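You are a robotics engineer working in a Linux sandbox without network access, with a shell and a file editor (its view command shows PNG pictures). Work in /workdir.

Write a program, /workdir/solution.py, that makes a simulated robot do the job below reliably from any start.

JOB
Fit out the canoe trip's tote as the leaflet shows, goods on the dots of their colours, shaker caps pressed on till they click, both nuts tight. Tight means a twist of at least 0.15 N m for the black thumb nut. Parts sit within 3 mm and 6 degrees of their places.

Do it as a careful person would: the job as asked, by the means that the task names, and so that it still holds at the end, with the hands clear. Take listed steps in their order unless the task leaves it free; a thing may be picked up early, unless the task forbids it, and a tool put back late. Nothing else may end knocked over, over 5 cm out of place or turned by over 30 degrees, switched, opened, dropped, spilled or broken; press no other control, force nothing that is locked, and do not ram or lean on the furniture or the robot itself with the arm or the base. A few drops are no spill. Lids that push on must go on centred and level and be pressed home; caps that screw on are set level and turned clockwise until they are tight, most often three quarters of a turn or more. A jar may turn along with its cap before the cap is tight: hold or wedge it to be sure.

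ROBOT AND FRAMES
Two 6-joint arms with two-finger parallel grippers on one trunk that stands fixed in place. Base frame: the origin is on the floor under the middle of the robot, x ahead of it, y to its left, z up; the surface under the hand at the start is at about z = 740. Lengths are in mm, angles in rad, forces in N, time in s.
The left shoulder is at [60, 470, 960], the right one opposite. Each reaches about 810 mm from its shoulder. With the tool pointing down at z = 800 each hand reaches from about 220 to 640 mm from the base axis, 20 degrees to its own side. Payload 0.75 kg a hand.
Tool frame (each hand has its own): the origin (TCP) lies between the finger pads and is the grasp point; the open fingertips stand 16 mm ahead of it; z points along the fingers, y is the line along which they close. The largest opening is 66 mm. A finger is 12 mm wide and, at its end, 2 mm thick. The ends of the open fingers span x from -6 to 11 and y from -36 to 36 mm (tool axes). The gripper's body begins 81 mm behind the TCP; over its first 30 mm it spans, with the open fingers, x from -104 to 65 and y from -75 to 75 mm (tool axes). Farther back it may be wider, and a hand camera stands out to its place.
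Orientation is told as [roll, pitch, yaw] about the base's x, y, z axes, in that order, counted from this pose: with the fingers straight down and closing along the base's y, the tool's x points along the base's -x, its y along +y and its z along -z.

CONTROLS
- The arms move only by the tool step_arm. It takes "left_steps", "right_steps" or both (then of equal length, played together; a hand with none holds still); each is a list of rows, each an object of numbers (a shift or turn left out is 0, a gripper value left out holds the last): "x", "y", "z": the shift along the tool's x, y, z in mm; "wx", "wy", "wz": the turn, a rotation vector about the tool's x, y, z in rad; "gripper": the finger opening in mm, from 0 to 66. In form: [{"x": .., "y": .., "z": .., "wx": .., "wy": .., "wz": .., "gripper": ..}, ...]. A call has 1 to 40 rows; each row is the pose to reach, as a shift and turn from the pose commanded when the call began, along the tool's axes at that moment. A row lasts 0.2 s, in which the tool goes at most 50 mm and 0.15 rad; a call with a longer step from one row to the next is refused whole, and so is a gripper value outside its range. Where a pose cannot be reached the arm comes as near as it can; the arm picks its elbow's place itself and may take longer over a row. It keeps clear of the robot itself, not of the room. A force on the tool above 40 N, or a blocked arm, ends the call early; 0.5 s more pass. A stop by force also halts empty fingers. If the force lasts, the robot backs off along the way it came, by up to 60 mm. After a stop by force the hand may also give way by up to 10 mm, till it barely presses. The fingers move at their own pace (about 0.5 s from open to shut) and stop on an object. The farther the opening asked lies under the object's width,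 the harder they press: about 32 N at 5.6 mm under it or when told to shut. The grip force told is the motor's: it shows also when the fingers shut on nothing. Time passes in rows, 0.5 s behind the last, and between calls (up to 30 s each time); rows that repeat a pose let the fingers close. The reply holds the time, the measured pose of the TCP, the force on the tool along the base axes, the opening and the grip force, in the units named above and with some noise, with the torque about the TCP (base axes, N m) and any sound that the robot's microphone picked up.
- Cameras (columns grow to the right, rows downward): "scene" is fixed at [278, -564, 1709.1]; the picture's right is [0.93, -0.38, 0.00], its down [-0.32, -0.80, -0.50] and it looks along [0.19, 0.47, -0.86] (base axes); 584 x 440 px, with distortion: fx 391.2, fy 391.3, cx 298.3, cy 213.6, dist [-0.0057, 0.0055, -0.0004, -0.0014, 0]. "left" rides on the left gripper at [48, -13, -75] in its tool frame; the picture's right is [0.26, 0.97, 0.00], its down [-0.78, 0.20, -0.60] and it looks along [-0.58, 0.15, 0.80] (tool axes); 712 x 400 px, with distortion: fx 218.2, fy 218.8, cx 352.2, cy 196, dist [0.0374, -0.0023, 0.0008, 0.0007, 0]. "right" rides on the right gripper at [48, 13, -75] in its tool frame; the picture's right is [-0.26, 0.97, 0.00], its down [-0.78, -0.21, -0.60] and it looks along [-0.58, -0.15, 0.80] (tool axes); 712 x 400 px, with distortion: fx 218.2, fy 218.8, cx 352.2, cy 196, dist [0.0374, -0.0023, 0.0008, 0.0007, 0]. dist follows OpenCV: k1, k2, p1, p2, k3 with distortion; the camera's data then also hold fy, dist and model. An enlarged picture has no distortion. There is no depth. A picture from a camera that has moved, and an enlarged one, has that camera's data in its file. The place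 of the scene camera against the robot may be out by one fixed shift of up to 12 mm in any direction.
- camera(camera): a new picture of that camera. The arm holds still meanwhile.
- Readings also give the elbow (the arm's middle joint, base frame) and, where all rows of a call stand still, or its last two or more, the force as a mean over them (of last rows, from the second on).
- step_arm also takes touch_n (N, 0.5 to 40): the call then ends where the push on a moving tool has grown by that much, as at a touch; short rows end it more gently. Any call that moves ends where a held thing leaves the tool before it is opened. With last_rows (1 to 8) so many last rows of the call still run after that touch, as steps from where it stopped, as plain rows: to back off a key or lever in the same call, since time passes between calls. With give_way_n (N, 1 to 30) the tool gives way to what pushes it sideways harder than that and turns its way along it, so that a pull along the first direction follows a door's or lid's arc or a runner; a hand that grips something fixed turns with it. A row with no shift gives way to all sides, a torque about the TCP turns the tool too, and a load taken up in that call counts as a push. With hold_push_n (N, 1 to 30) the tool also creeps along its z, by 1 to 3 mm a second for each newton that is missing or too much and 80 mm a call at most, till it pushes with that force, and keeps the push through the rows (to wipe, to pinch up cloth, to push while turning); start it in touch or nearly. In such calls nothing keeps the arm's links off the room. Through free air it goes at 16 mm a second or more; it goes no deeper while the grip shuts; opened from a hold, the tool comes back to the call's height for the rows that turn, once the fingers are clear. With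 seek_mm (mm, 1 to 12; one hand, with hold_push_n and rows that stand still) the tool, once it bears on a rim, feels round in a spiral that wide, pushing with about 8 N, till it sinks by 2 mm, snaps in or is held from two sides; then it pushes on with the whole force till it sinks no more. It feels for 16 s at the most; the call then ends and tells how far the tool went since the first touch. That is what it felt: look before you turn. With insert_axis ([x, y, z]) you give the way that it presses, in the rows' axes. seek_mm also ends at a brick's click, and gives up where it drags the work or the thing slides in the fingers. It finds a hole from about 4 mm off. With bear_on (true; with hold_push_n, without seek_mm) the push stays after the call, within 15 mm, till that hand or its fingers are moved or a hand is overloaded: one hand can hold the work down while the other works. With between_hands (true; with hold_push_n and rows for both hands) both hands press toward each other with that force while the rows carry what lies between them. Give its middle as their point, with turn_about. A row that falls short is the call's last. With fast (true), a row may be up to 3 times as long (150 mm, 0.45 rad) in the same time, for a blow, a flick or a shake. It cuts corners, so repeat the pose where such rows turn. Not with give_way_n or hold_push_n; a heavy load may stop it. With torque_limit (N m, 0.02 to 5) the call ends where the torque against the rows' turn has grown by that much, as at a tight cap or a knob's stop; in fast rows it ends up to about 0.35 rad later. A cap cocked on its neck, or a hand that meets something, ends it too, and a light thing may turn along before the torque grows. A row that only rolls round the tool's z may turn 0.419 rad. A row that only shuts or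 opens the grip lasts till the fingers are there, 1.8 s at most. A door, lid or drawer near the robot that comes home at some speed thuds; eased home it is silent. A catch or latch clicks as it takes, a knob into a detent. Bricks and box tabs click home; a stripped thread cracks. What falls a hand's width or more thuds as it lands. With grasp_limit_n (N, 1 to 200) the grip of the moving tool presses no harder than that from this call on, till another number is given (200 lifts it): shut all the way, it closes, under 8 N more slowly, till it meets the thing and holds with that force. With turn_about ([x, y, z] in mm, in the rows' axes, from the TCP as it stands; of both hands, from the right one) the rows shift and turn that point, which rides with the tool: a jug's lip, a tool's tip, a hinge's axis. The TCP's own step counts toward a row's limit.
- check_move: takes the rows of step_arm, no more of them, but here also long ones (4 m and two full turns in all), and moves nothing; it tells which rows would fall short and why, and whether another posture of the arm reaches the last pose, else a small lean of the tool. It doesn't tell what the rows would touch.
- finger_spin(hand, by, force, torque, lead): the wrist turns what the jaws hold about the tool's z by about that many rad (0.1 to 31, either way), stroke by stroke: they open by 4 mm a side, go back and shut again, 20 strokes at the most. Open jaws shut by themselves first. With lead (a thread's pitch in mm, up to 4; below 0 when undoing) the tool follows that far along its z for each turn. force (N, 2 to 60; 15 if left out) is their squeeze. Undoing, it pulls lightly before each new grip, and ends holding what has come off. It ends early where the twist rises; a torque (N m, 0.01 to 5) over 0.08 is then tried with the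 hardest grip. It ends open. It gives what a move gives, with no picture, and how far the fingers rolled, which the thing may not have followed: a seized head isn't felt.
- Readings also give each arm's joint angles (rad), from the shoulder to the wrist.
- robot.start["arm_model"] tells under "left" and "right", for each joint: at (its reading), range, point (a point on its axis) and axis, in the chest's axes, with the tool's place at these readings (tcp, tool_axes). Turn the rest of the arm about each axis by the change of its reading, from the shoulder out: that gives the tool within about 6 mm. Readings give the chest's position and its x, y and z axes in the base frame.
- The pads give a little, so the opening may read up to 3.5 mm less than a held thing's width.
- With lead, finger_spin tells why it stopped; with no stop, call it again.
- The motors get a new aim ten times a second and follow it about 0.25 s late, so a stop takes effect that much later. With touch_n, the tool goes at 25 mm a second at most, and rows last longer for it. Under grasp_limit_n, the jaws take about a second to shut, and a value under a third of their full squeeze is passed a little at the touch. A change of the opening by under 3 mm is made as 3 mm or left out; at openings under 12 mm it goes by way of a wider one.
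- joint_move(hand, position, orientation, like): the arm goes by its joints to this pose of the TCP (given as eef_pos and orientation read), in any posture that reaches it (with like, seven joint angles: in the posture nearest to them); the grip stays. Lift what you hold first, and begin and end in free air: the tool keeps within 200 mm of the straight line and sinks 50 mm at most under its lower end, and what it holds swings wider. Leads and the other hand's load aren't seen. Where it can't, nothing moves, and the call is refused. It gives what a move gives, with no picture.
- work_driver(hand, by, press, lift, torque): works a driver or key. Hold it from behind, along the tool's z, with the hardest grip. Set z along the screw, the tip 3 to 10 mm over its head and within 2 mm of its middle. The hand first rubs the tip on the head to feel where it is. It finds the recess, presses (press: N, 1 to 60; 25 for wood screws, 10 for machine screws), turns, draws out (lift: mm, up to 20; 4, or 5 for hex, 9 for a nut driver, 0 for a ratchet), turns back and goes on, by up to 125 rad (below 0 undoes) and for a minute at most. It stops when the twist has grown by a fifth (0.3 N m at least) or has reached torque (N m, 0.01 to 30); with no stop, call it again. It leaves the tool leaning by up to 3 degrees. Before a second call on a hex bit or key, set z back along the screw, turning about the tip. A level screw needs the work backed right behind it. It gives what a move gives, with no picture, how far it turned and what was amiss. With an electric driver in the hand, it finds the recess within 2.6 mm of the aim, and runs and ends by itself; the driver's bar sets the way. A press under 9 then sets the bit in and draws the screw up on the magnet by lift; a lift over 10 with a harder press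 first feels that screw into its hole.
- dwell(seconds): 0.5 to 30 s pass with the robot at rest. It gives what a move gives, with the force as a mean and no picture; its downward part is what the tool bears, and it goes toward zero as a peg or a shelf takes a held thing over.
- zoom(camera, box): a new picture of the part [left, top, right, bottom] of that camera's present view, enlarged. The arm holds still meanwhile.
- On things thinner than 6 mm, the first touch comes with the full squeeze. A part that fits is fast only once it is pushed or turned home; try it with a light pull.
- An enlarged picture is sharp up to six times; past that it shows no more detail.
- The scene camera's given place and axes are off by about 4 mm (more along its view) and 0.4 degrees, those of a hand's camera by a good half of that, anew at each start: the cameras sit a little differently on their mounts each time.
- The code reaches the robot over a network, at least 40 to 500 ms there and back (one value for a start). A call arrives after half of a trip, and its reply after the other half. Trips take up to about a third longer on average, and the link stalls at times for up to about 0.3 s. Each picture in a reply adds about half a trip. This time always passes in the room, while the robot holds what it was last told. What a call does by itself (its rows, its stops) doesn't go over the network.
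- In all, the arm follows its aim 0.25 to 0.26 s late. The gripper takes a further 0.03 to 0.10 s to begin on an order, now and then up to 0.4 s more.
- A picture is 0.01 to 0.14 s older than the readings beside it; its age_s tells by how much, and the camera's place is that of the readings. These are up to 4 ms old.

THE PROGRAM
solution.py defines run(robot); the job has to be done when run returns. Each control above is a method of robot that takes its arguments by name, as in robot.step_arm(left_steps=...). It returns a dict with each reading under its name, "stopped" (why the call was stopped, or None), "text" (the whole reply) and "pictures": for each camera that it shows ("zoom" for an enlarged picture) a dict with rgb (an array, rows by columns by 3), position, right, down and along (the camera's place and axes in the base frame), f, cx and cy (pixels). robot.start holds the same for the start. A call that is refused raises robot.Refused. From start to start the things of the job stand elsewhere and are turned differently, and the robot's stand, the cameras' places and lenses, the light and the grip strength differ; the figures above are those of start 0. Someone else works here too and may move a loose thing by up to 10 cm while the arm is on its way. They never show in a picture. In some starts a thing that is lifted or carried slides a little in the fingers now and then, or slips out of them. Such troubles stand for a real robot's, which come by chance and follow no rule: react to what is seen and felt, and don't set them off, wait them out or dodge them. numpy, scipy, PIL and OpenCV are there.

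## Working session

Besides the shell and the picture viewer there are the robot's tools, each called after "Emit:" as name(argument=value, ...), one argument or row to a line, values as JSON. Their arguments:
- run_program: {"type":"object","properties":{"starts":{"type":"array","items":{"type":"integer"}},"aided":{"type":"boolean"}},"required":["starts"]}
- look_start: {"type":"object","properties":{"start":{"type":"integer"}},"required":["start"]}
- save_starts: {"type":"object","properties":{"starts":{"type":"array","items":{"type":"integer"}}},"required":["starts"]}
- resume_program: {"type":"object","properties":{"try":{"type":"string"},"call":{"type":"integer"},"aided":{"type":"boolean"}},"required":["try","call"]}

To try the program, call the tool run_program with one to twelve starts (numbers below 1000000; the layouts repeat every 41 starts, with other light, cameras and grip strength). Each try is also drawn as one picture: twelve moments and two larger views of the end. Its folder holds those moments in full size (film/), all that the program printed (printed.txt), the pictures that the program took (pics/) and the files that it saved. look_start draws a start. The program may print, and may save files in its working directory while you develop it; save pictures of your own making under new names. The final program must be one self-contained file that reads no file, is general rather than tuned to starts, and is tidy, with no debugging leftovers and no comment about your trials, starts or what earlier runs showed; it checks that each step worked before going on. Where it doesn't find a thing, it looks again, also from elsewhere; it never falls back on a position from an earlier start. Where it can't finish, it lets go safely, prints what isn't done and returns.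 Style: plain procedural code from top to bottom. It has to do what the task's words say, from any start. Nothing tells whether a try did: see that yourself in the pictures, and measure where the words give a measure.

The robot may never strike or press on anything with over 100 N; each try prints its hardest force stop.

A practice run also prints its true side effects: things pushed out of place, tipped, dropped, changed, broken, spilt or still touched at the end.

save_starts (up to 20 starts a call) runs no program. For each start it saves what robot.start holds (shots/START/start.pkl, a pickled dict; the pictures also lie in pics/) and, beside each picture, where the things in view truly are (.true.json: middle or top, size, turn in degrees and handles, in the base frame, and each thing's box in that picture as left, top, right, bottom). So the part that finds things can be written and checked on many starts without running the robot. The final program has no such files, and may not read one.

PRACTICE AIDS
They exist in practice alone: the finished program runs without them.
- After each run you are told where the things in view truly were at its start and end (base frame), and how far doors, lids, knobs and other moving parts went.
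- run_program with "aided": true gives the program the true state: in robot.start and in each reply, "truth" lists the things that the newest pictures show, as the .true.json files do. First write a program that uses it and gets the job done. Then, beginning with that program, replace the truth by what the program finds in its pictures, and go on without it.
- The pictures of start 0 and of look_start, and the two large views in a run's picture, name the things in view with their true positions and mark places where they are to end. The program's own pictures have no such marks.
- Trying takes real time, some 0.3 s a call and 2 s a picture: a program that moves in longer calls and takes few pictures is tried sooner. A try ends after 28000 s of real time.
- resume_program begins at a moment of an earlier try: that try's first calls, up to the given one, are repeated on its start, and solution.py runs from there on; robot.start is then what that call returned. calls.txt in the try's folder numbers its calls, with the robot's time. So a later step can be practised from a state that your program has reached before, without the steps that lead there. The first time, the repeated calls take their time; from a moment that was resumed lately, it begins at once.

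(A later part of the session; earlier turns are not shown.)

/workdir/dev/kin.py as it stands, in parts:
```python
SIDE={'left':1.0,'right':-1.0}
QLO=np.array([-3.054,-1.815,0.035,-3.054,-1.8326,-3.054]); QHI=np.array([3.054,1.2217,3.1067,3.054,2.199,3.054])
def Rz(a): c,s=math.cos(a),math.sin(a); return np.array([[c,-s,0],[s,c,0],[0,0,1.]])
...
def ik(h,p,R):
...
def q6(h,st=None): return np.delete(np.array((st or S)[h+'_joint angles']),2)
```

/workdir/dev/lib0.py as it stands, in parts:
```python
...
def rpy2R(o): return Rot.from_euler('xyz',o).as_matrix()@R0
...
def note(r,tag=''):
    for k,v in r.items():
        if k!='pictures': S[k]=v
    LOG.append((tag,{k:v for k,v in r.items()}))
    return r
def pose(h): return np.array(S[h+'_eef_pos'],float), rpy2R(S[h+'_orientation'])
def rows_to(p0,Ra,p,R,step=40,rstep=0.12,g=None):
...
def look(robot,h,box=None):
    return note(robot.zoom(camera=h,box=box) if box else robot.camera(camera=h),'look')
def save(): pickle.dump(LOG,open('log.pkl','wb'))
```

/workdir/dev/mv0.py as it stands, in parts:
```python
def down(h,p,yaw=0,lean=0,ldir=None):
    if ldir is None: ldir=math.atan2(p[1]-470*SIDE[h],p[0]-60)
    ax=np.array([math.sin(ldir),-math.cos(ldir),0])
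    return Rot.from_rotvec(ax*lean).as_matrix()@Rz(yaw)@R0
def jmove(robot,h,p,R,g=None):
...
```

View /workdir/pics/a.png

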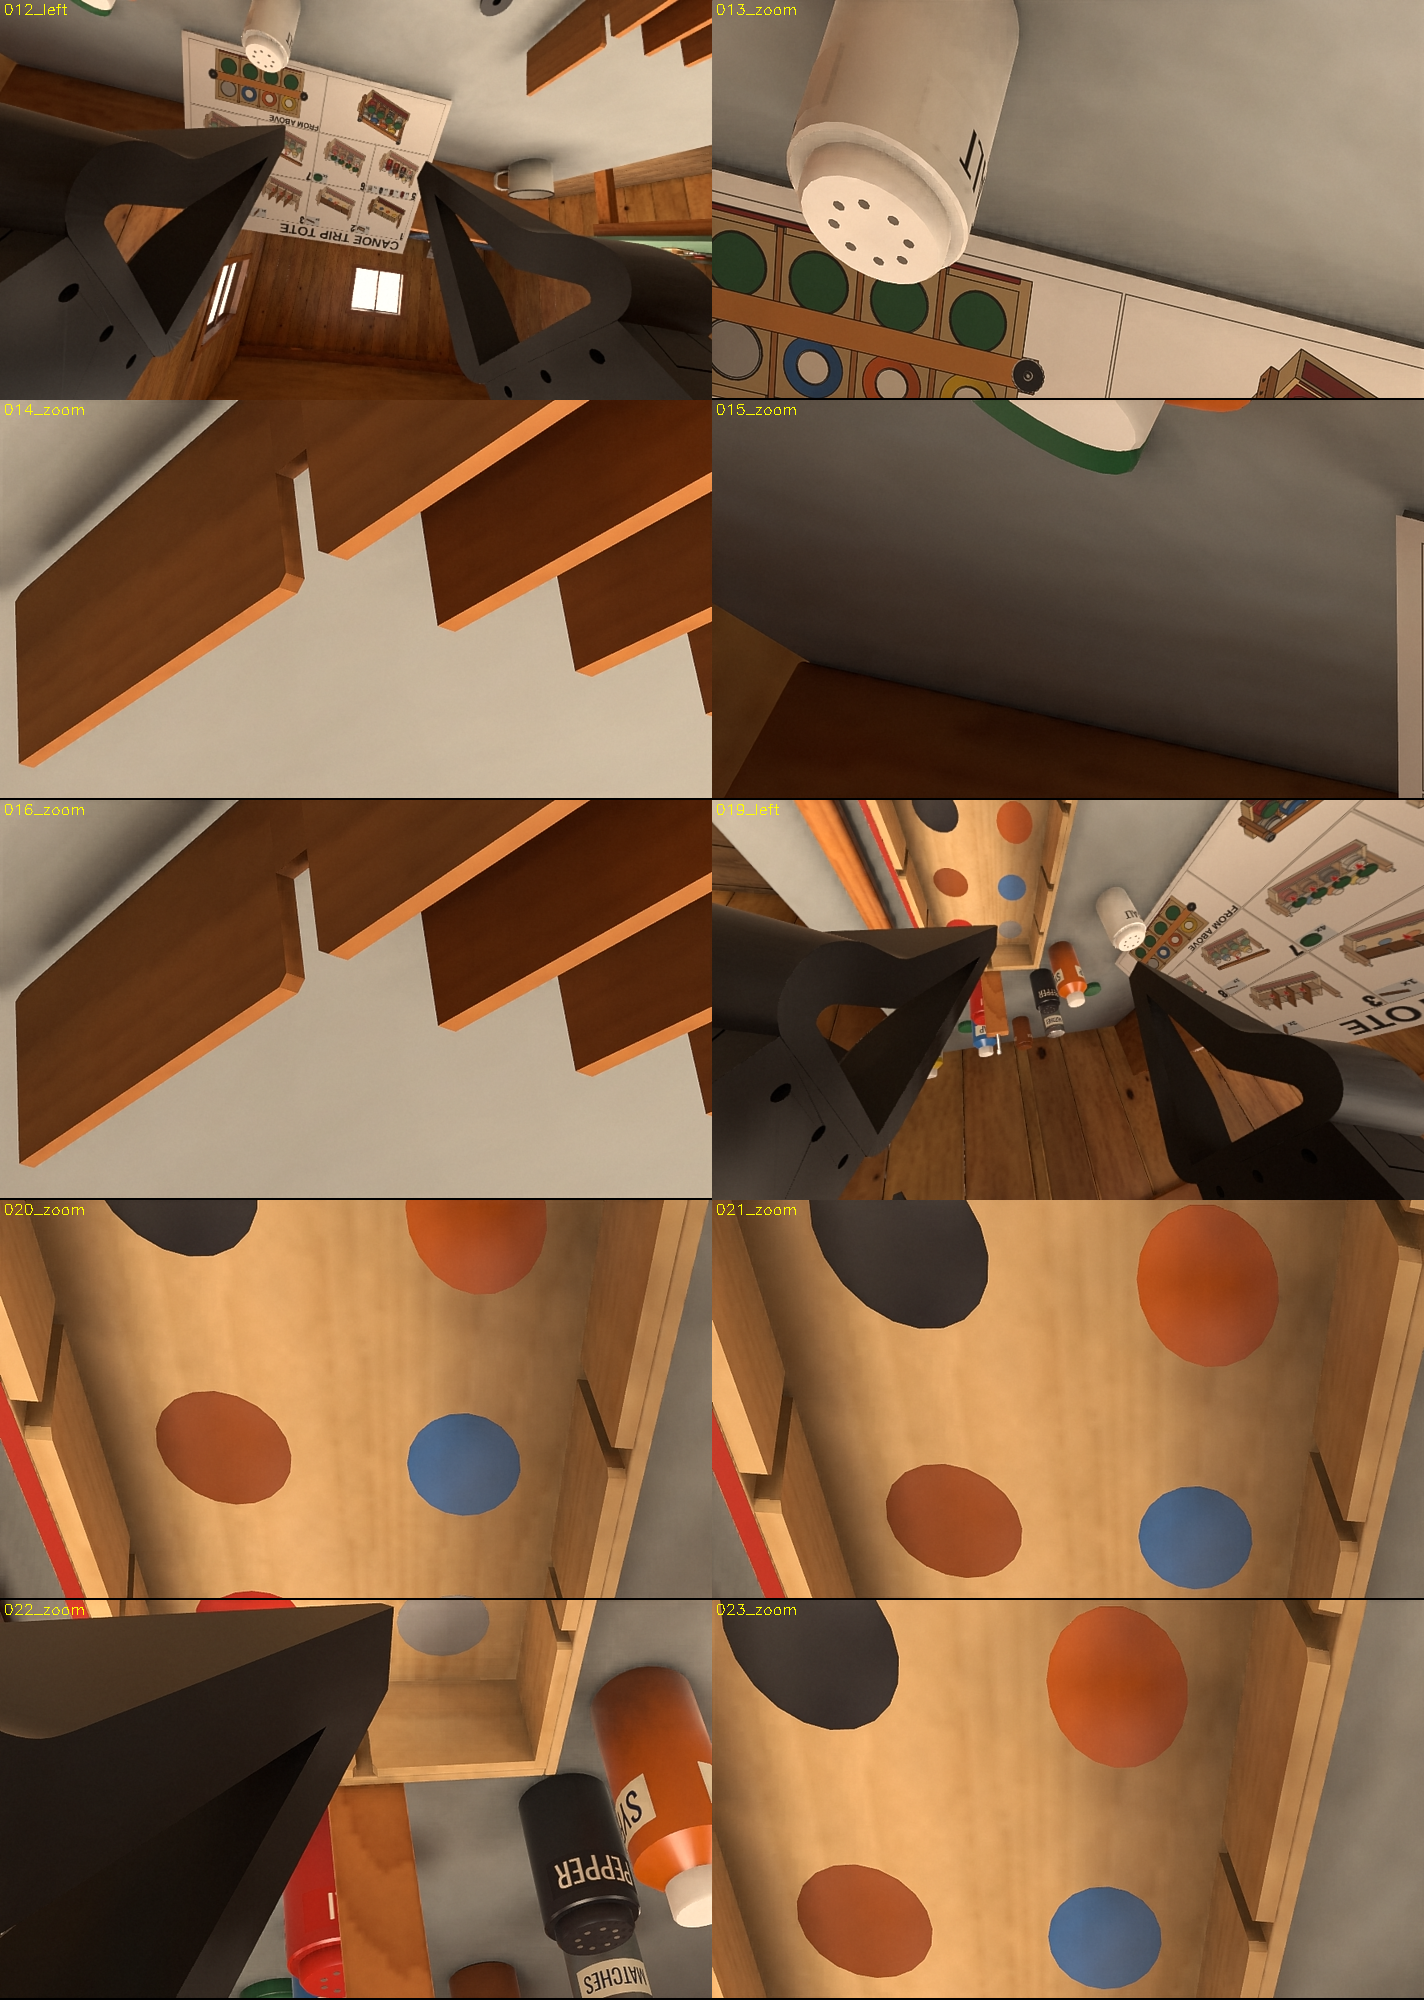

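View /workdir/pics/b.png

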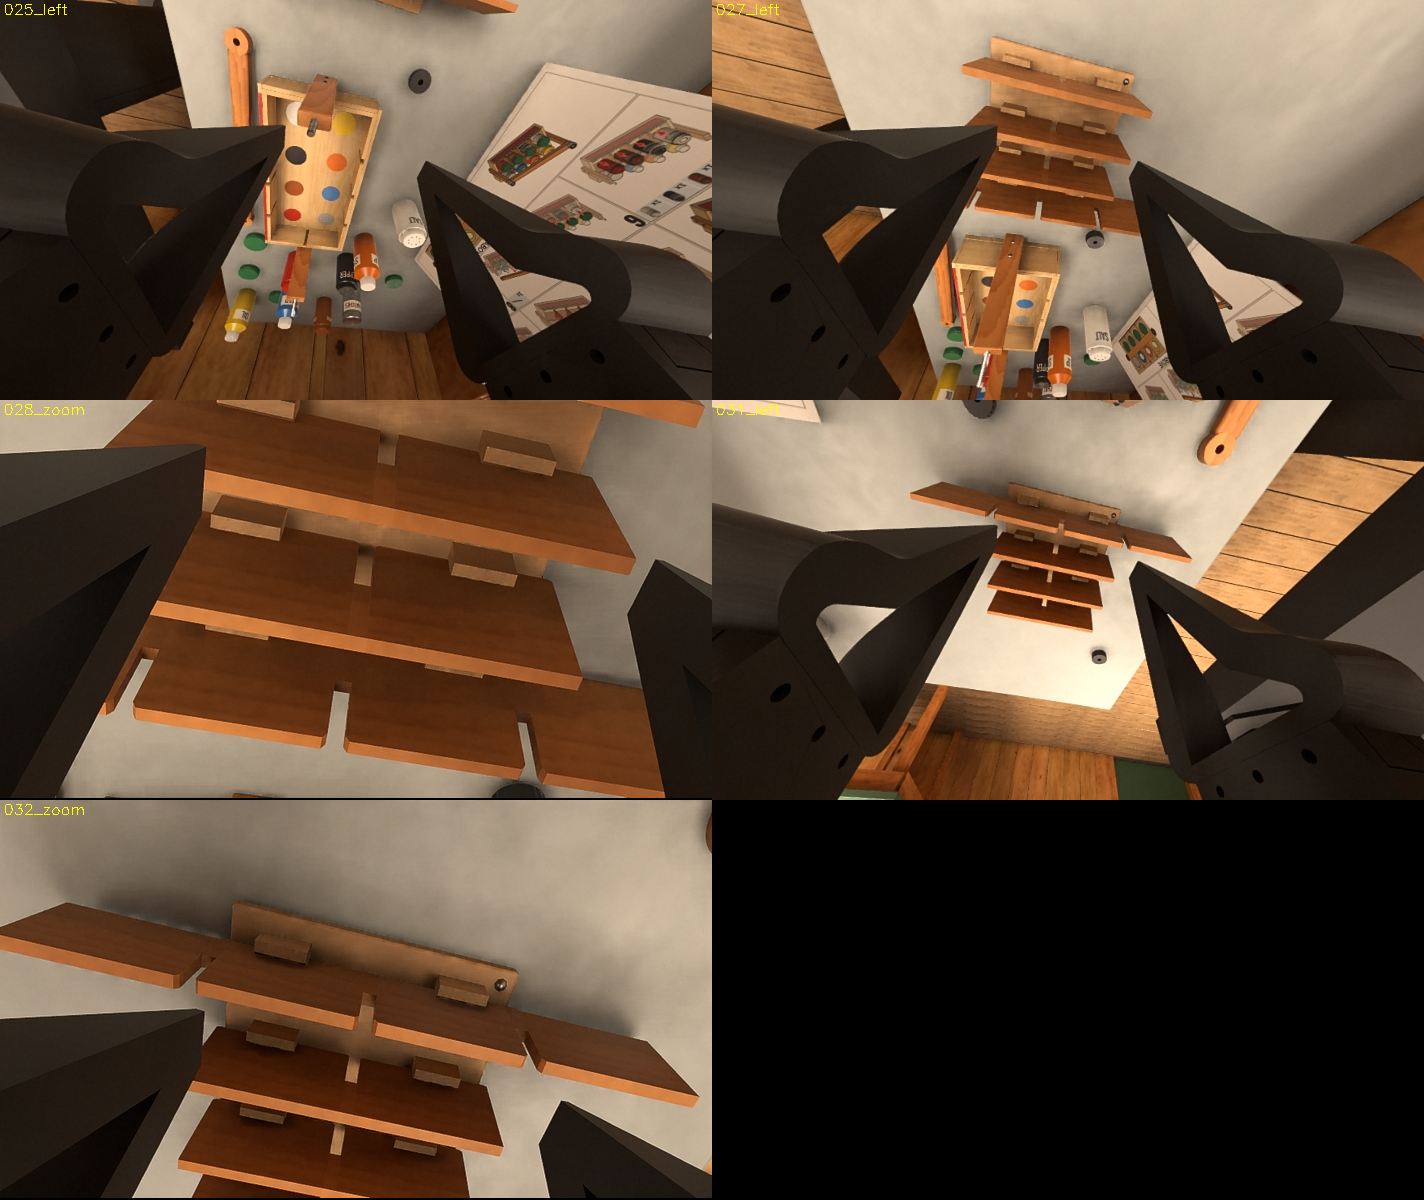

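```bash
cd /workdir/dev; cat > /tmp/fm.py <<'EOF'
import cv2,numpy as np,glob,pickle
for h in ('left','right'):
    ims=np.array([pickle.load(open(f'/workdir/shots/{s}/start.pkl','rb'))['pictures'][h]['rgb'] for s in range(20)]).astype(float)
    g=ims.max(3)
    m=(np.percentile(g,70,axis=0)<85).astype(np.uint8)
    cv2.imwrite(f'/workdir/pics/fm_{h}.png',np.hstack([m*255,np.median(g,0).astype(np.uint8)]))
    print(h,[ {k:v for k,v in pickle.load(open(f'/workdir/shots/{s}/start.pkl','rb'))['pictures'][h].items() if k in('f','fy','cx','cy','dist')} for s in range(3)])
EOF
python3 /tmp/fm.py
cat > t2.py <<'EOF'
def camR(h):
    s=SIDE[h]
    M=np.array([[0.26*s,0.97,0],[-0.78,0.2*s,-0.6],[-0.58,0.15*s,0.8]]).T
    u,_,v=np.linalg.svd(M); return u@v
def proj_nom(h,p,R,P):
    cp=p+R@[48,-13*SIDE[h],-75]; V=(np.atleast_2d(P)-cp)@(R@camR(h))
    return np.c_[352+218*V[:,0]/V[:,2],196+218*V[:,1]/V[:,2]],V[:,2]
def free_px(h,uv):
    u=uv[:,0] if h=='left' else 704-uv[:,0]; v=uv[:,1]
    pl=np.array([[15,15],[697,15],[697,205],[560,205],[425,145],[400,165],[440,385],[190,385],[310,150],[300,110],[15,90]],np.float32)
    return np.array([cv2.pointPolygonTest(pl,(float(a),float(b)),False)>0 for a,b in zip(u,v)])
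def run(robot):
    note(robot.start)
    T=[t for t in robot.start['truth'] if t['name']=='plywood tote'][0]
    c=np.array(T['centre']); Rt=Rz(math.radians(T['yaw']))
    dots=np.array([[x,y,0] for x in(-99,-33,33,99) for y in(-33,33)])@Rt.T+[c[0],c[1],748]
    cor=np.array([[x,y,z] for x in(-140,140) for y in(-73,73) for z in (0,55)])@Rt.T+[c[0],c[1],748]
    rng=np.random.default_rng(1)
    for h,o in (('left','right'),('right','left')):
        jmove(robot,o,[300,420*SIDE[o],1050],rpy2R([0,0,0]))
        n=0
        while n<24:
            p=np.array([c[0]+rng.uniform(-200,120),c[1]+SIDE[h]*rng.uniform(-50,280),rng.uniform(950,1060)])
            R=down(h,p,rng.uniform(-3.1,3.1),rng.uniform(0,0.7),math.atan2(p[1]-470*SIDE[h],p[0]-60)+rng.normal()*0.8)
            q=ik(h,p,R)
            if q is None or q[2]<0.4 or (q<QLO+0.1).any() or (q>QHI-0.1).any(): continue
            uv,z=proj_nom(h,p,R,dots)
            if (z<0).any() or not free_px(h,uv).all(): continue
            cp=p+R@[48,-13*SIDE[h],-75]; l=Rt.T@(cp-c)
            if abs(l[1])>130 or abs(l[0])>230: continue
            n+=1
            jmove(robot,h,p,R)
            uv,z=proj_nom(h,*pose(h),cor)
            b=np.r_[uv.min(0)-12,uv.max(0)+12]; b=np.clip(b,0,[712,400,712,400])
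            note(robot.dwell(seconds=0.5),'dwell')
            look(robot,h,[int(v) for v in b])
    save()
EOF
cat lib0.py kin.py mv0.py t2.py > ../solution.py
```

```text
left [{'f': 218.2, 'cx': 352.2, 'cy': 196.0, 'fy': 218.8, 'dist': array([ 0.0374, -0.0023,  0.0008,  0.0007,  0.    ])}, {'f': 218.2, 'cx': 352.2, 'cy': 196.0, 'fy': 218.8, 'dist': array([ 0.0374, -0.0023,  0.0008,  0.0007,  0.    ])}, {'f': 218.2, 'cx': 352.2, 'cy': 196.0, 'fy': 218.8, 'dist': array([ 0.0374, -0.0023,  0.0008,  0.0007,  0.    ])}]
right [{'f': 218.2, 'cx': 352.2, 'cy': 196.0, 'fy': 218.8, 'dist': array([ 0.0374, -0.0023,  0.0008,  0.0007,  0.    ])}, {'f': 218.2, 'cx': 352.2, 'cy': 196.0, 'fy': 218.8, 'dist': array([ 0.0374, -0.0023,  0.0008,  0.0007,  0.    ])}, {'f': 218.2, 'cx': 352.2, 'cy': 196.0, 'fy': 218.8, 'dist': array([ 0.0374, -0.0023,  0.0008,  0.0007,  0.    ])}]
```

Emit:
run_program(
  starts=[0,8],
  aided=true,
)

```text
start 0: the program crashed; ended at 250 s after 138 calls; force stops 0; side effects: none; picture: runs/005_start0/film.png
truly, at the start (base frame, mm): plywood tote middle [449.0, -35.0, 828.0], turned -88.0 degrees; long divider middle [470.0, 220.0, 778.0], turned 0.0 degrees; short divider middle [470.0, 260.0, 778.0], turned 0.0 degrees; short divider middle [470.0, 300.0, 778.0], turned 0.0 degrees; short divider middle [470.0, 340.0, 778.0], turned 0.0 degrees; salt shaker middle [632.0, -78.0, 782.0], turned 179.0 degrees; pepper shaker middle [556.0, -261.0, 782.0], turned -3.0 degrees; cinnamon shaker middle [535.0, -472.0, 782.0], turned 107.0 degrees; chili shaker middle [440.0, -276.0, 782.0], turned 156.0 degrees; oil flask middle [320.0, -463.0, 797.0], turned 138.0 degrees; syrup flask middle [579.0, -185.0, 797.0],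 turned 107.0 degrees; soap flask middle [438.0, -375.0, 797.0], turned -18.0 degrees; match tin middle [593.0, -372.0, 787.0], turned -175.0 degrees; carrying bar middle [336.0, -17.0, 748.0], turned -92.0 degrees; shaker cap middle [347.0, -233.0, 747.0], turned 5.0 degrees; shaker cap middle [329.0, -352.0, 747.0], turned -74.0 degrees
truly, at the end (base frame, mm): plywood tote middle [449.0, -35.0, 828.0], turned -88.0 degrees; long divider middle [470.0, 220.0, 778.0], turned 0.0 degrees; short divider middle [470.0, 260.0, 778.0], turned 0.0 degrees; short divider middle [470.0, 300.0, 778.0], turned 0.0 degrees; short divider middle [470.0, 340.0, 778.0], turned 0.0 degrees; salt shaker middle [632.0, -78.0, 782.0], turned 179.0 degrees; pepper shaker middle [556.0, -261.0, 782.0], turned -3.0 degrees; cinnamon shaker middle [535.0, -472.0, 782.0], turned 107.0 degrees; chili shaker middle [440.0, -276.0, 782.0], turned 156.0 degrees; oil flask middle [320.0, -463.0, 797.0], turned 138.0 degrees; syrup flask middle [579.0, -185.0, 797.0], turned 107.0 degrees; soap flask middle [438.0, -375.0, 797.0], turned -18.0 degrees; match tin middle [593.0, -372.0, 787.0], turned -175.0 degrees; carrying bar middle [336.0, -17.0, 748.0], turned -92.0 degrees; shaker cap middle [347.0, -233.0, 747.0], turned 5.0 degrees; shaker cap middle [329.0, -352.0, 747.0], turned -74.0 degrees
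 -> [ 349.  -103.6 1003.1] got [ 352.7 -100.8 1006.1] rot err [ 0.  -0.6 -1.2] F [2.7, 3.9, 0.5] None []
right -> [ 526.2 -100.  1047.7] got [ 522.7  -99.2 1053.8] rot err [ 0.2 -0.5  1. ] F [-7.0, -3.4, -2.7] None []
right -> [ 384.6 -215.5 1025.8] got [ 386.5 -215.6 1022.1] rot err [ 0.5  0.4 -1.3] F [3.2, 2.3, 0.4] None []
right -> [ 433.6  -52.7 1004.1] got [ 432.5  -53.9 1007.2] rot err [-0.4 -0.6  0.8] F [-5.7, -5.2, -1.7] None []
right -> [ 397.3 -131.8 1034.7] got [ 397.1 -128.  1027. ] rot err [-0.2  0.9 -0.3] F [5.0, 2.9, 1.2] None []
right -> [ 418.2 -111.8 1025.4] got [ 420.6 -114.2 1027. ] rot err [-0.2 -0.1 -0.2] F [4.2, 3.4, 0.5] None []
right -> [ 451.  -222.4  963. ] got [ 451.1 -220.   974.2] rot err [ 1.2 -0.9  0.1] F [-0.7, -0.7, 0.3] None []
right -> [ 490.6 -121.7 1049.4] got [ 490.4 -124.8 1044.2] rot err [-0.6  0.5  0.5] F [-6.0, -5.4, -3.2] None []
right -> [ 426.1  -56.8 1004. ] got [427.4 -54.4 992.9] rot err [-1.   0.5 -0.8] F [5.5, 6.5, 2.3] None []
right -> [496.  -56.4 983. ] got [492.7 -54.4 993.7] rot err [ 0.9 -0.5  0.9] F [-5.1, -4.1, -1.7] None []
right -> [ 410.  -151.5  999.6] got [ 410.9 -150.5  994.9] rot err [-0.3  0.7 -0.4] F [3.4, 3.4, 0.2] None []
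right -> [ 398.3  -89.1 1009.7] got [ 397.4  -92.7 1013.6] rot err [ 0.4 -0.6 -0.7] F [-3.7, -2.2, -1.0] None []
right -> [ 429.6 -135.4 1026.8] got [ 426.5 -132.1 1026. ] rot err [0.3 0.2 0.2] F [-4.1, -3.3, -1.5] None []
right -> [ 368.2    6.  1014.4] got [ 371.6    1.1 1012.9] rot err [-0.9 -0.5  0.6] F [-1.3, -3.5, -1.3] None []
right -> [ 351.8 -116.8 1008.4] got [ 350.8 -110.2 1003.2] rot err [ 0.5  0.3 -0.3] F [3.2, 3.7, 0.5] None []
right -> [ 508.2 -183.5  966.4] got [ 506.4 -184.3  971.4] rot err [ 0.3 -0.3  0.9] F [-5.2, -2.9, -1.2] None []
Traceback (most recent call last):
  File "solution.py", line 113, in run
    jmove(robot,h,p,R)
    ~~~~~^^^^^^^^^^^^^
  File "solution.py", line 71, in jmove
    r=note(robot.step_arm(**{h+'_steps':rows}),'move')
           ~~~~~~~~~~~~~~^^^^^^^^^^^^^^^^^^^^^
Refused: row 1 steps farther than a row can; nothing moved

start 8: the program ran to its end; ended at 252 s after 146 calls; force stops 0; side effects: none; picture: runs/005_start8/film.png
truly, at the start (base frame, mm): plywood tote middle [457.0, 26.0, 828.0], turned -92.0 degrees; long divider middle [470.0, 220.0, 778.0], turned 0.0 degrees; short divider middle [470.0, 260.0, 778.0], turned 0.0 degrees; short divider middle [470.0, 300.0, 778.0], turned 0.0 degrees; short divider middle [470.0, 340.0, 778.0], turned 0.0 degrees; salt shaker middle [426.0, -207.0, 782.0], turned -80.0 degrees; pepper shaker middle [550.0, -229.0, 782.0], turned 67.0 degrees; cinnamon shaker middle [573.0, -386.0, 782.0], turned -35.0 degrees; chili shaker middle [588.0, -29.0, 782.0], turned 128.0 degrees; oil flask middle [409.0, -473.0, 797.0], turned -11.0 degrees; syrup flask middle [585.0, -510.0, 797.0], turned 144.0 degrees; soap flask middle [650.0, -167.0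, 797.0], turned -51.0 degrees; match tin middle [685.0, -312.0, 787.0], turned -93.0 degrees; carrying bar middle [329.0, -21.0, 748.0], turned -89.0 degrees; shaker cap middle [339.0, -225.0, 747.0], turned -98.0 degrees; shaker cap middle [350.0, -328.0, 747.0], turned -79.0 degrees
truly, at the end (base frame, mm): plywood tote middle [457.0, 26.0, 828.0], turned -92.0 degrees; long divider middle [470.0, 220.0, 778.0], turned 0.0 degrees; short divider middle [470.0, 260.0, 778.0], turned 0.0 degrees; short divider middle [470.0, 300.0, 778.0], turned 0.0 degrees; short divider middle [470.0, 340.0, 778.0], turned 0.0 degrees; salt shaker middle [426.0, -207.0, 782.0], turned -80.0 degrees; pepper shaker middle [550.0, -229.0, 782.0], turned 67.0 degrees; chili shaker middle [588.0, -29.0, 782.0], turned 128.0 degrees; oil flask middle [409.0, -473.0, 797.0], turned -11.0 degrees; match tin middle [685.0, -312.0, 787.0], turned -93.0 degrees; carrying bar middle [329.0, -21.0, 748.0], turned -89.0 degrees; shaker cap middle [339.0, -225.0, 747.0], turned -98.0 degrees; shaker cap middle [350.0, -328.0, 747.0], turned -79.0 degrees; shaker cap middle [432.0, -371.0, 747.0], turned -128.0 degrees; shaker cap middle [315.0, -407.0, 747.0], turned 90.0 degrees; black thumb nut middle [671.0, 146.0, 747.0], turned -45.0 degrees
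ot [ 386.6    4.4 1039.5] rot err [-1.1  0.1  0.5] F [-4.5, -7.3, -1.7] None []
right -> [ 433.7 -111.5 1031.6] got [ 433.8 -105.4 1023.5] rot err [-0.2  0.9  0.7] F [6.2, 5.0, 2.2] None []
right -> [ 431.5 -121.3  965.5] got [ 430.3 -122.4  967.5] rot err [ 0.2  0.  -0.7] F [4.0, 3.1, -0.8] None []
right -> [ 375.  -111.1  966.2] got [ 378.3 -112.1  966.6] rot err [-0.2  0.1 -0.2] F [2.5, 3.4, 0.5] None []
right -> [ 408.5  -58.  1007.1] got [ 407.2  -62.8 1011.9] rot err [ 0.4 -0.7  0.3] F [-2.5, -4.7, -1.9] None []
right -> [ 423.1 -140.6 1047.2] got [ 419.8 -137.  1045.6] rot err [0.2 0.1 0.7] F [-3.4, -2.6, -2.4] None []
right -> [ 357.   -42.6 1003.1] got [363.3 -41.8 996.2] rot err [-0.6  0.2 -1.1] F [3.1, 5.4, -0.3] None []
right -> [394.7 -53.6 954.1] got [389.  -52.9 961.3] rot err [ 0.2 -0.3  1.1] F [-2.6, -4.8, -0.9] None []
right -> [ 405.3  -70.8 1034.7] got [ 407.3  -71.9 1034.8] rot err [ 0.2 -0.2 -0.1] F [-5.1, -4.2, -2.1] None []
right -> [ 426.2  -50.8 1025.4] got [ 431.2  -51.5 1015.9] rot err [-0.4  0.9 -1. ] F [5.9, 4.9, 1.5] None []
right -> [ 459.  -161.4  963. ] got [ 457.7 -155.8  976.1] rot err [ 1.6 -1.1  0.2] F [0.0, -0.2, 2.5] None []
right -> [ 406.3  -28.1 1009.7] got [ 407.8  -34.  1004.3] rot err [-1.   0.1  0.5] F [0.2, 0.4, 0.7] None []
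right -> [ 364.2 -140.  1018.7] got [ 366.9 -136.2 1014.8] rot err [-0.   0.6 -0.8] F [2.8, 2.9, 0.7] None []
right -> [ 376.2   67.  1014.4] got [ 371.6   62.7 1018.8] rot err [-0.4 -0.5  0.6] F [-3.0, -6.1, -2.5] None []
right -> [ 359.8  -55.8 1008.4] got [ 357.7  -49.  1001.6] rot err [ 0.4  0.4 -0. ] F [2.9, 5.8, 0.6] None []
right -> [ 437.6  -98.2 1055.7] got [ 438.4 -103.3 1062.1] rot err [ 0.1 -0.6 -0.4] F [-5.3, -5.6, -2.0] None []
right -> [ 493.5  -58.7 1051.5] got [ 494.2  -54.  1042.2] rot err [-0.6  0.6  1.1] F [7.0, 5.8, 2.8] None []
right -> [ 363.5 -123.4 1017.4] got [ 366.8 -125.4 1021.7] rot err [ 0.6 -0.4 -1.2] F [2.8, 3.3, 1.7] None []
right -> [ 355.6 -144.9  961.7] got [ 354.2 -143.9  970. ] rot err [ 0.5 -1.   0.5] F [0.1, 0.5, 1.7] None []
right -> [328.1 -67.7 994.4] got [326.1 -71.1 988.7] rot err [-0.4  0.6 -0.4] F [-2.2, -4.5, -2.2] None []
right -> [408.2 -13.7 995.2] got [403.  -11.  992.9] rot err [-0.7  0.   1.4] F [-3.4, -4.1, -0.3] None []
right -> [405.3  58.8 973.7] got [410.9  56.4 974.6] rot err [-0.1  0.1 -0.3] F [-3.2, -5.1, -1.4] None []
right -> [ 350.5 -107.8 1038.2] got [ 346.8 -102.2 1034.6] rot err [ 0.3  0.5 -0.1] F [2.6, 3.5, 1.0] None []
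```

View /workdir/pics/a.png

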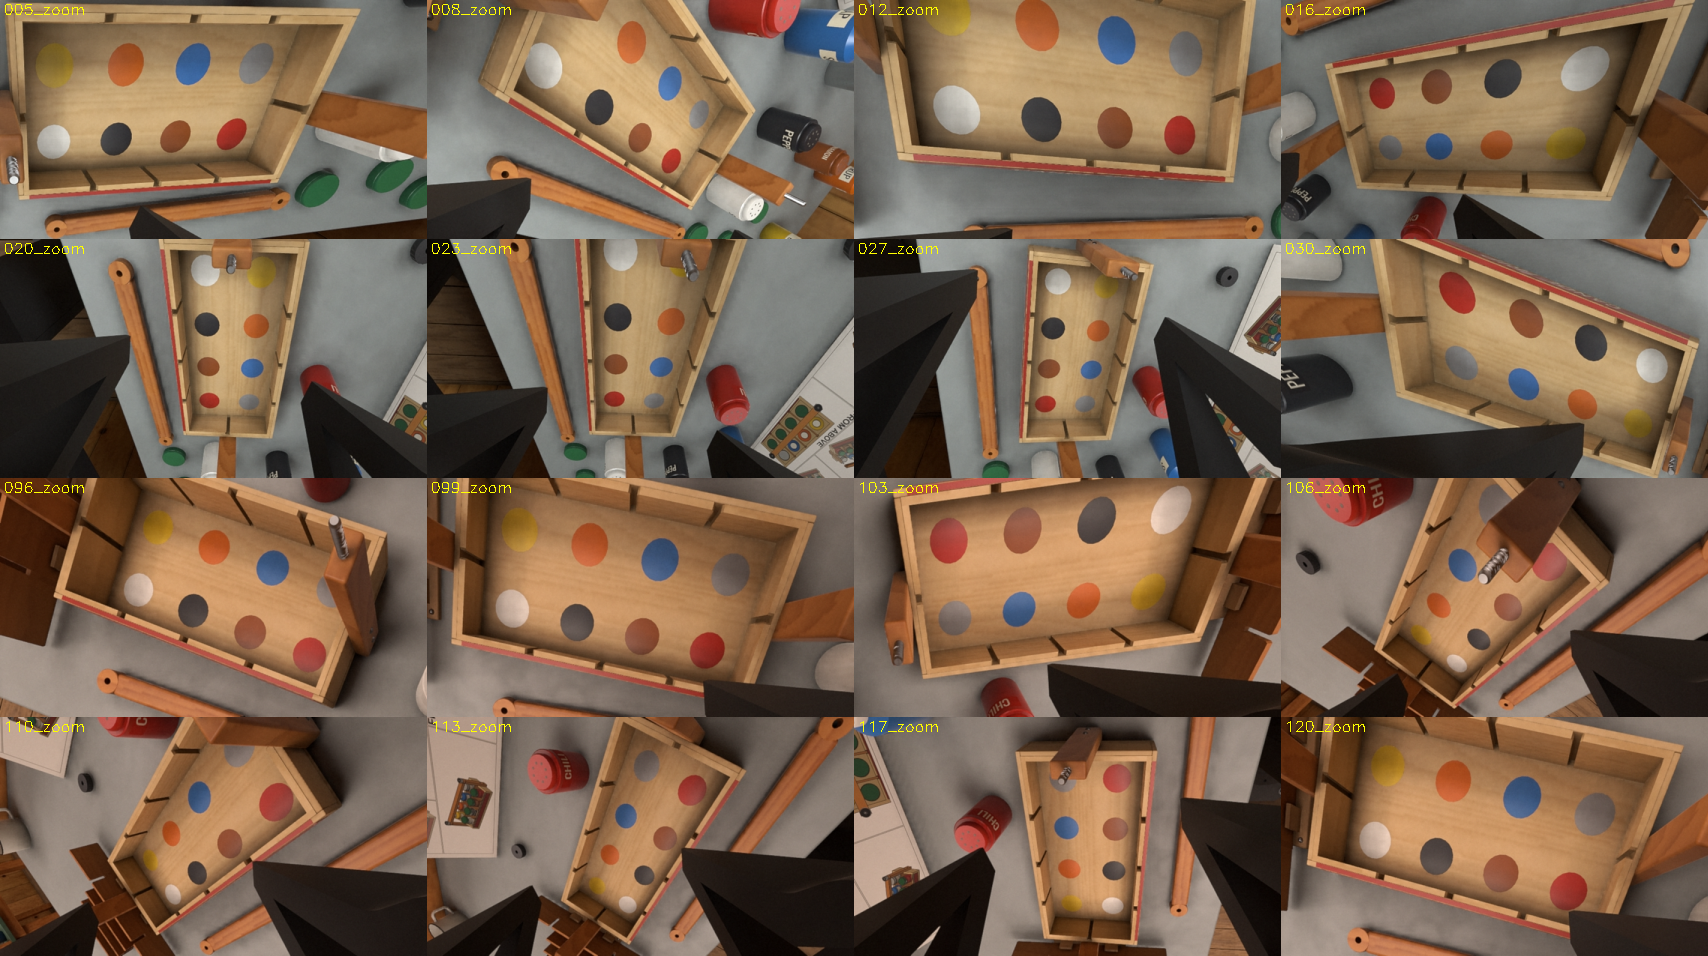

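```bash
cd /workdir/dev; cat > /tmp/pnp.py <<'EOF'
exec(open('/workdir/dev/lib0.py').read()); exec(open('/workdir/dev/kin.py').read())
import sys
from scipy.optimize import least_squares
from scipy import ndimage as ni
def cam(p): 
    M=np.array([p['right'],p['down'],p['along']]).T; u,_,v=np.linalg.svd(M)
    return dict(C=np.array(p['position'],float),M=u@v,f=p['f'],cx=p['cx'],cy=p['cy'],img=p['rgb'])
def proj(c,P):
    V=(P-c['C'])@c['M']; return np.stack([c['cx']+c['f']*V[...,0]/V[...,2],c['cy']+c['f']*V[...,1]/V[...,2]],-1)
def moved(c,x):
    d=dict(c); d['C']=c['C']+x[:3]; d['M']=Rot.from_rotvec(x[3:6]).as_matrix()@c['M']; return d
def edges(F,uv,n,L):
    s=np.arange(-L-1,L+1.01,0.5); t=np.c_[-n[:,1],n[:,0]]
    G=0
    for k in(-1.5,0,1.5):
        P=uv[:,None]+s[None,:,None]*n[:,None]+k*t[:,None]
        G=G+cv2.remap(F,P[...,0].astype(np.float32),P[...,1].astype(np.float32),cv2.INTER_LINEAR,borderMode=cv2.BORDER_REPLICATE)/3
    g=np.linalg.norm(G[:,2:]-G[:,:-2],axis=2); s=s[1:-1]
    i=np.clip(g.argmax(1),1,len(s)-2); k=np.arange(len(i)); a,b,c=g[k,i-1],g[k,i],g[k,i+1]
    return s[i]+0.25*np.clip((a-c)/np.minimum(a-2*b+c,-1e-6),-2,2),b
def dotpts(a,b,r):
    th=np.arange(0,2*np.pi,np.pi/12)+.1
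    c=np.array([[x*a,y*b,0] for x in(-1.5,-.5,.5,1.5) for y in(-.5,.5)])
    u=np.c_[np.cos(th),np.sin(th),0*th]
    return c,(c[:,None]+r*u).reshape(-1,3),np.tile(np.c_[-np.sin(th),np.cos(th),0*th],(8,1))
def solve(c,Rt,t0,a=66,b=66,r=17):
    F=cv2.GaussianBlur(np.sqrt(c['img'].astype(np.float32)/255)*255,(0,0),0.8)
    cen,P,T=dotpts(a,b,r); P=P@Rt.T+t0; T=T@Rt.T
    # coarse: rectified floor, grid search
    g=np.mgrid[-150:150,-230:230][::-1].transpose(1,2,0).astype(float); W=np.c_[g.reshape(-1,2),np.zeros(300*460)]@Rt.T+t0
    uv=proj(c,W).reshape(300,460,2).astype(np.float32)
    lab=cv2.remap(cv2.cvtColor(c['img'],cv2.COLOR_RGB2LAB).astype(np.float32),uv[...,0],uv[...,1],cv2.INTER_LINEAR,borderMode=cv2.BORDER_REPLICATE)
    yy,xx=np.mgrid[-26:27,-26:27]; rr=np.hypot(xx,yy); ki=(rr<11)/(rr<11).sum(); ko=((rr>21)&(rr<26))*1.; ko/=ko.sum()
    mi=cv2.filter2D(lab,-1,ki); mo=cv2.filter2D(lab,-1,ko)
    vi=np.maximum(cv2.filter2D(lab*lab,-1,ki)-mi*mi,0).sum(2); vo=np.maximum(cv2.filter2D(lab*lab,-1,ko)-mo*mo,0).sum(2)
    d=np.linalg.norm(mi-mo,axis=2); sc=d/(d+np.sqrt(vi)*2+np.sqrt(vo)+10)
    best=(-1,)
    for an in np.radians(np.arange(-9,9.1,1.5)):
      for k in(.94,1,1.06):
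        q=np.round(k*cen@Rz(an).T).astype(int); A=sum(sc[150+y-45:150+y+46,230+x-45:230+x+46] for x,y,_ in q)
        i=np.unravel_index(A.argmax(),A.shape)
        if A.max()>best[0]: best=(A.max(),q[:,:2]+[i[1]-45,i[0]-45])
    pts=[]
    for x,y in best[1]:
        w=sc[150+y-7:150+y+8,230+x-7:230+x+8]; w=np.maximum(w-w.max()*.8,0); cy,cx=ni.center_of_mass(w); pts.append([x+cx-7,y+cy-7,0])
    obs=proj(c,np.array(pts)@Rt.T+t0)
    x=least_squares(lambda x:np.r_[(proj(moved(c,x),cen@Rt.T+t0)-obs).ravel(),x[:3]/8,x[3:]*15],np.zeros(6),loss='cauchy',f_scale=3).x
    for L in(8,5,3,2):
        d=moved(c,x); uv=proj(d,P); t=proj(d,P+T*.1)-uv; t/=np.linalg.norm(t,axis=1)[:,None]; n=np.c_[t[:,1],-t[:,0]]
        s,g=edges(F,uv,n,L); H,Wd=F.shape[:2]; ok=(g>3)&(uv>3).all(1)&(uv<[Wd-4,H-4]).all(1); o=uv+s[:,None]*n
        x=least_squares(lambda x:((proj(moved(c,x),P[ok])-o[ok])*n[ok]).sum(1),x,loss='cauchy',f_scale=L/6,x_scale=[1,1,1,.004,.004,.004]).x
    res=((proj(moved(c,x),P)-o)*n).sum(1); ok&=abs(res)<1.2
    return x,ok,o,n,res
if __name__=='__main__':
    L=pickle.load(open(sys.argv[1]+'/log.pkl','rb'))
    T=[t for t in L[0][1]['truth'] if t['name']=='plywood tote'][0]
    Rt=Rz(math.radians(T['yaw'])); t0=np.array([*T['centre'][:2],748.])
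    D=[]; prev=L[0][1]; last=L[0][1]; before=None
    for tag,r in L:
        if tag=='move': before=last
        if 'left_eef_pos' in r: last=r
        if tag=='look':
            c=cam(r['pictures']['zoom']); h=min(SIDE,key=lambda h:np.linalg.norm(c['C']-last[h+'_eef_pos']))
            x,ok,o,n,res=solve(c,Rt,t0)
            D.append(dict(h=h,c=c,x=x,ok=ok,o=o,n=n,q=q6(h,last),qb=q6(h,before),p=np.array(last[h+'_eef_pos']),R=rpy2R(last[h+'_orientation'])))
    D=[d for d in D if d['ok'].sum()>110]
    def f(z):
        _,P,_=dotpts(66,z[0],z[1]); P=P@Rt.T+t0; out=[]
        for i,d in enumerate(D):
            c=moved(d['c'],z[5+6*i:11+6*i]); k=c['f']/218.2; c['f']=c['f']*(1+z[2]); c['cx']+=z[3]*k; c['cy']+=z[4]*k
            out.append(((proj(c,P)-d['o'])*d['n']).sum(1)[d['ok']])
        return np.concatenate(out)
    z=least_squares(f,np.r_[66,17,0,0,0,np.concatenate([d['x'] for d in D])],x_scale='jac').x
    print(len(D),'b,r,df,dcx,dcy',z[:5],'rms',f(z).std())
    for i,d in enumerate(D): d['x']=z[5+6*i:11+6*i]
    pickle.dump((D,Rt,t0),open(sys.argv[2],'wb'))
    for d in D[::3]: print(d['h'],d['ok'].sum(),np.round(d['x'][:3],1),np.round(np.degrees(d['x'][3:]),2),np.round(d['q'],2))
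EOF
cp /tmp/pnp.py pnp.py; time python3 pnp.py ../runs/005_start8 /tmp/D8.pkl
```

```text
48 b,r,df,dcx,dcy [ 6.59805979e+01  1.67442468e+01 -4.37148535e-04 -2.22019901e-01
  3.49751360e-01] rms 0.21007378459217046
left 192 [ 4.1 11.8 -0.1] [-5.17  4.65  2.43] [ 0.64  0.49  1.17  0.    1.37 -2.84]
left 192 [ 4.6 13.6  9.4] [-4.42  4.9   1.79] [0.82 0.61 0.96 0.18 1.29 0.29]
left 187 [ 3.2 13.5 -3.9] [-4.41  5.29  2.22] [ 0.88  0.3   1.26 -0.35  1.58 -0.88]
left 192 [ 8.9 15.4 10.9] [-5.37  4.42  2.04] [0.61 0.44 1.25 0.45 1.1  2.18]
left 179 [ 6.3 15.4  5.2] [-5.99  3.19  2.64] [0.37 0.34 1.39 0.16 0.93 2.33]
left 192 [ 4.1 12.3  1.2] [-4.45  5.22  2.36] [ 0.84  0.54  1.09 -0.04  1.48 -0.8 ]
left 192 [ 7.3 14.6  0.1] [-4.69  4.56 -0.51] [ 0.72  0.86  0.29  0.02  1.92 -1.17]
left 188 [ 4.1 13.7 -5.6] [-3.71  5.72  3.22] [ 0.95  0.39  1.32 -0.31  1.44 -2.03]
right 180 [-6.2 13.2  1.5] [-1.88 -3.42  3.15] [ 0.82 -0.05  2.04 -0.24  0.6  -2.66]
right 168 [-3.2  8.4 -1.3] [-2.63 -3.36  2.  ] [ 0.64  0.29  1.56  0.35  0.92 -1.92]
right 181 [-3.7  8.8 -0.8] [-2.42 -3.91  0.7 ] [ 0.76  0.43  1.01 -0.02  1.64 -1.  ]
right 181 [-4.9  9.7 -8.3] [-2.6  -3.74  0.41] [0.77 0.55 0.87 0.22 1.61 1.3 ]
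right 192 [-6.2  8.2 -8.3] [-2.33 -4.17  1.06] [0.82 0.47 1.14 0.24 1.19 0.47]
right 172 [-3.7  9.1 -1. ] [-1.54 -4.31  1.61] [ 0.99  0.37  1.28 -0.1   1.23 -0.79]
right 191 [-3.8 10.1  0.7] [-2.04 -3.71  1.93] [ 0.83  0.08  1.67  0.05  0.97 -2.48]
right 182 [-6.3  8.2 -7.3] [-2.03 -4.26  1.44] [0.88 0.44 1.27 0.18 0.94 0.38]
real	0m6.090s
user	0m10.772s
sys	0m0.220s
```

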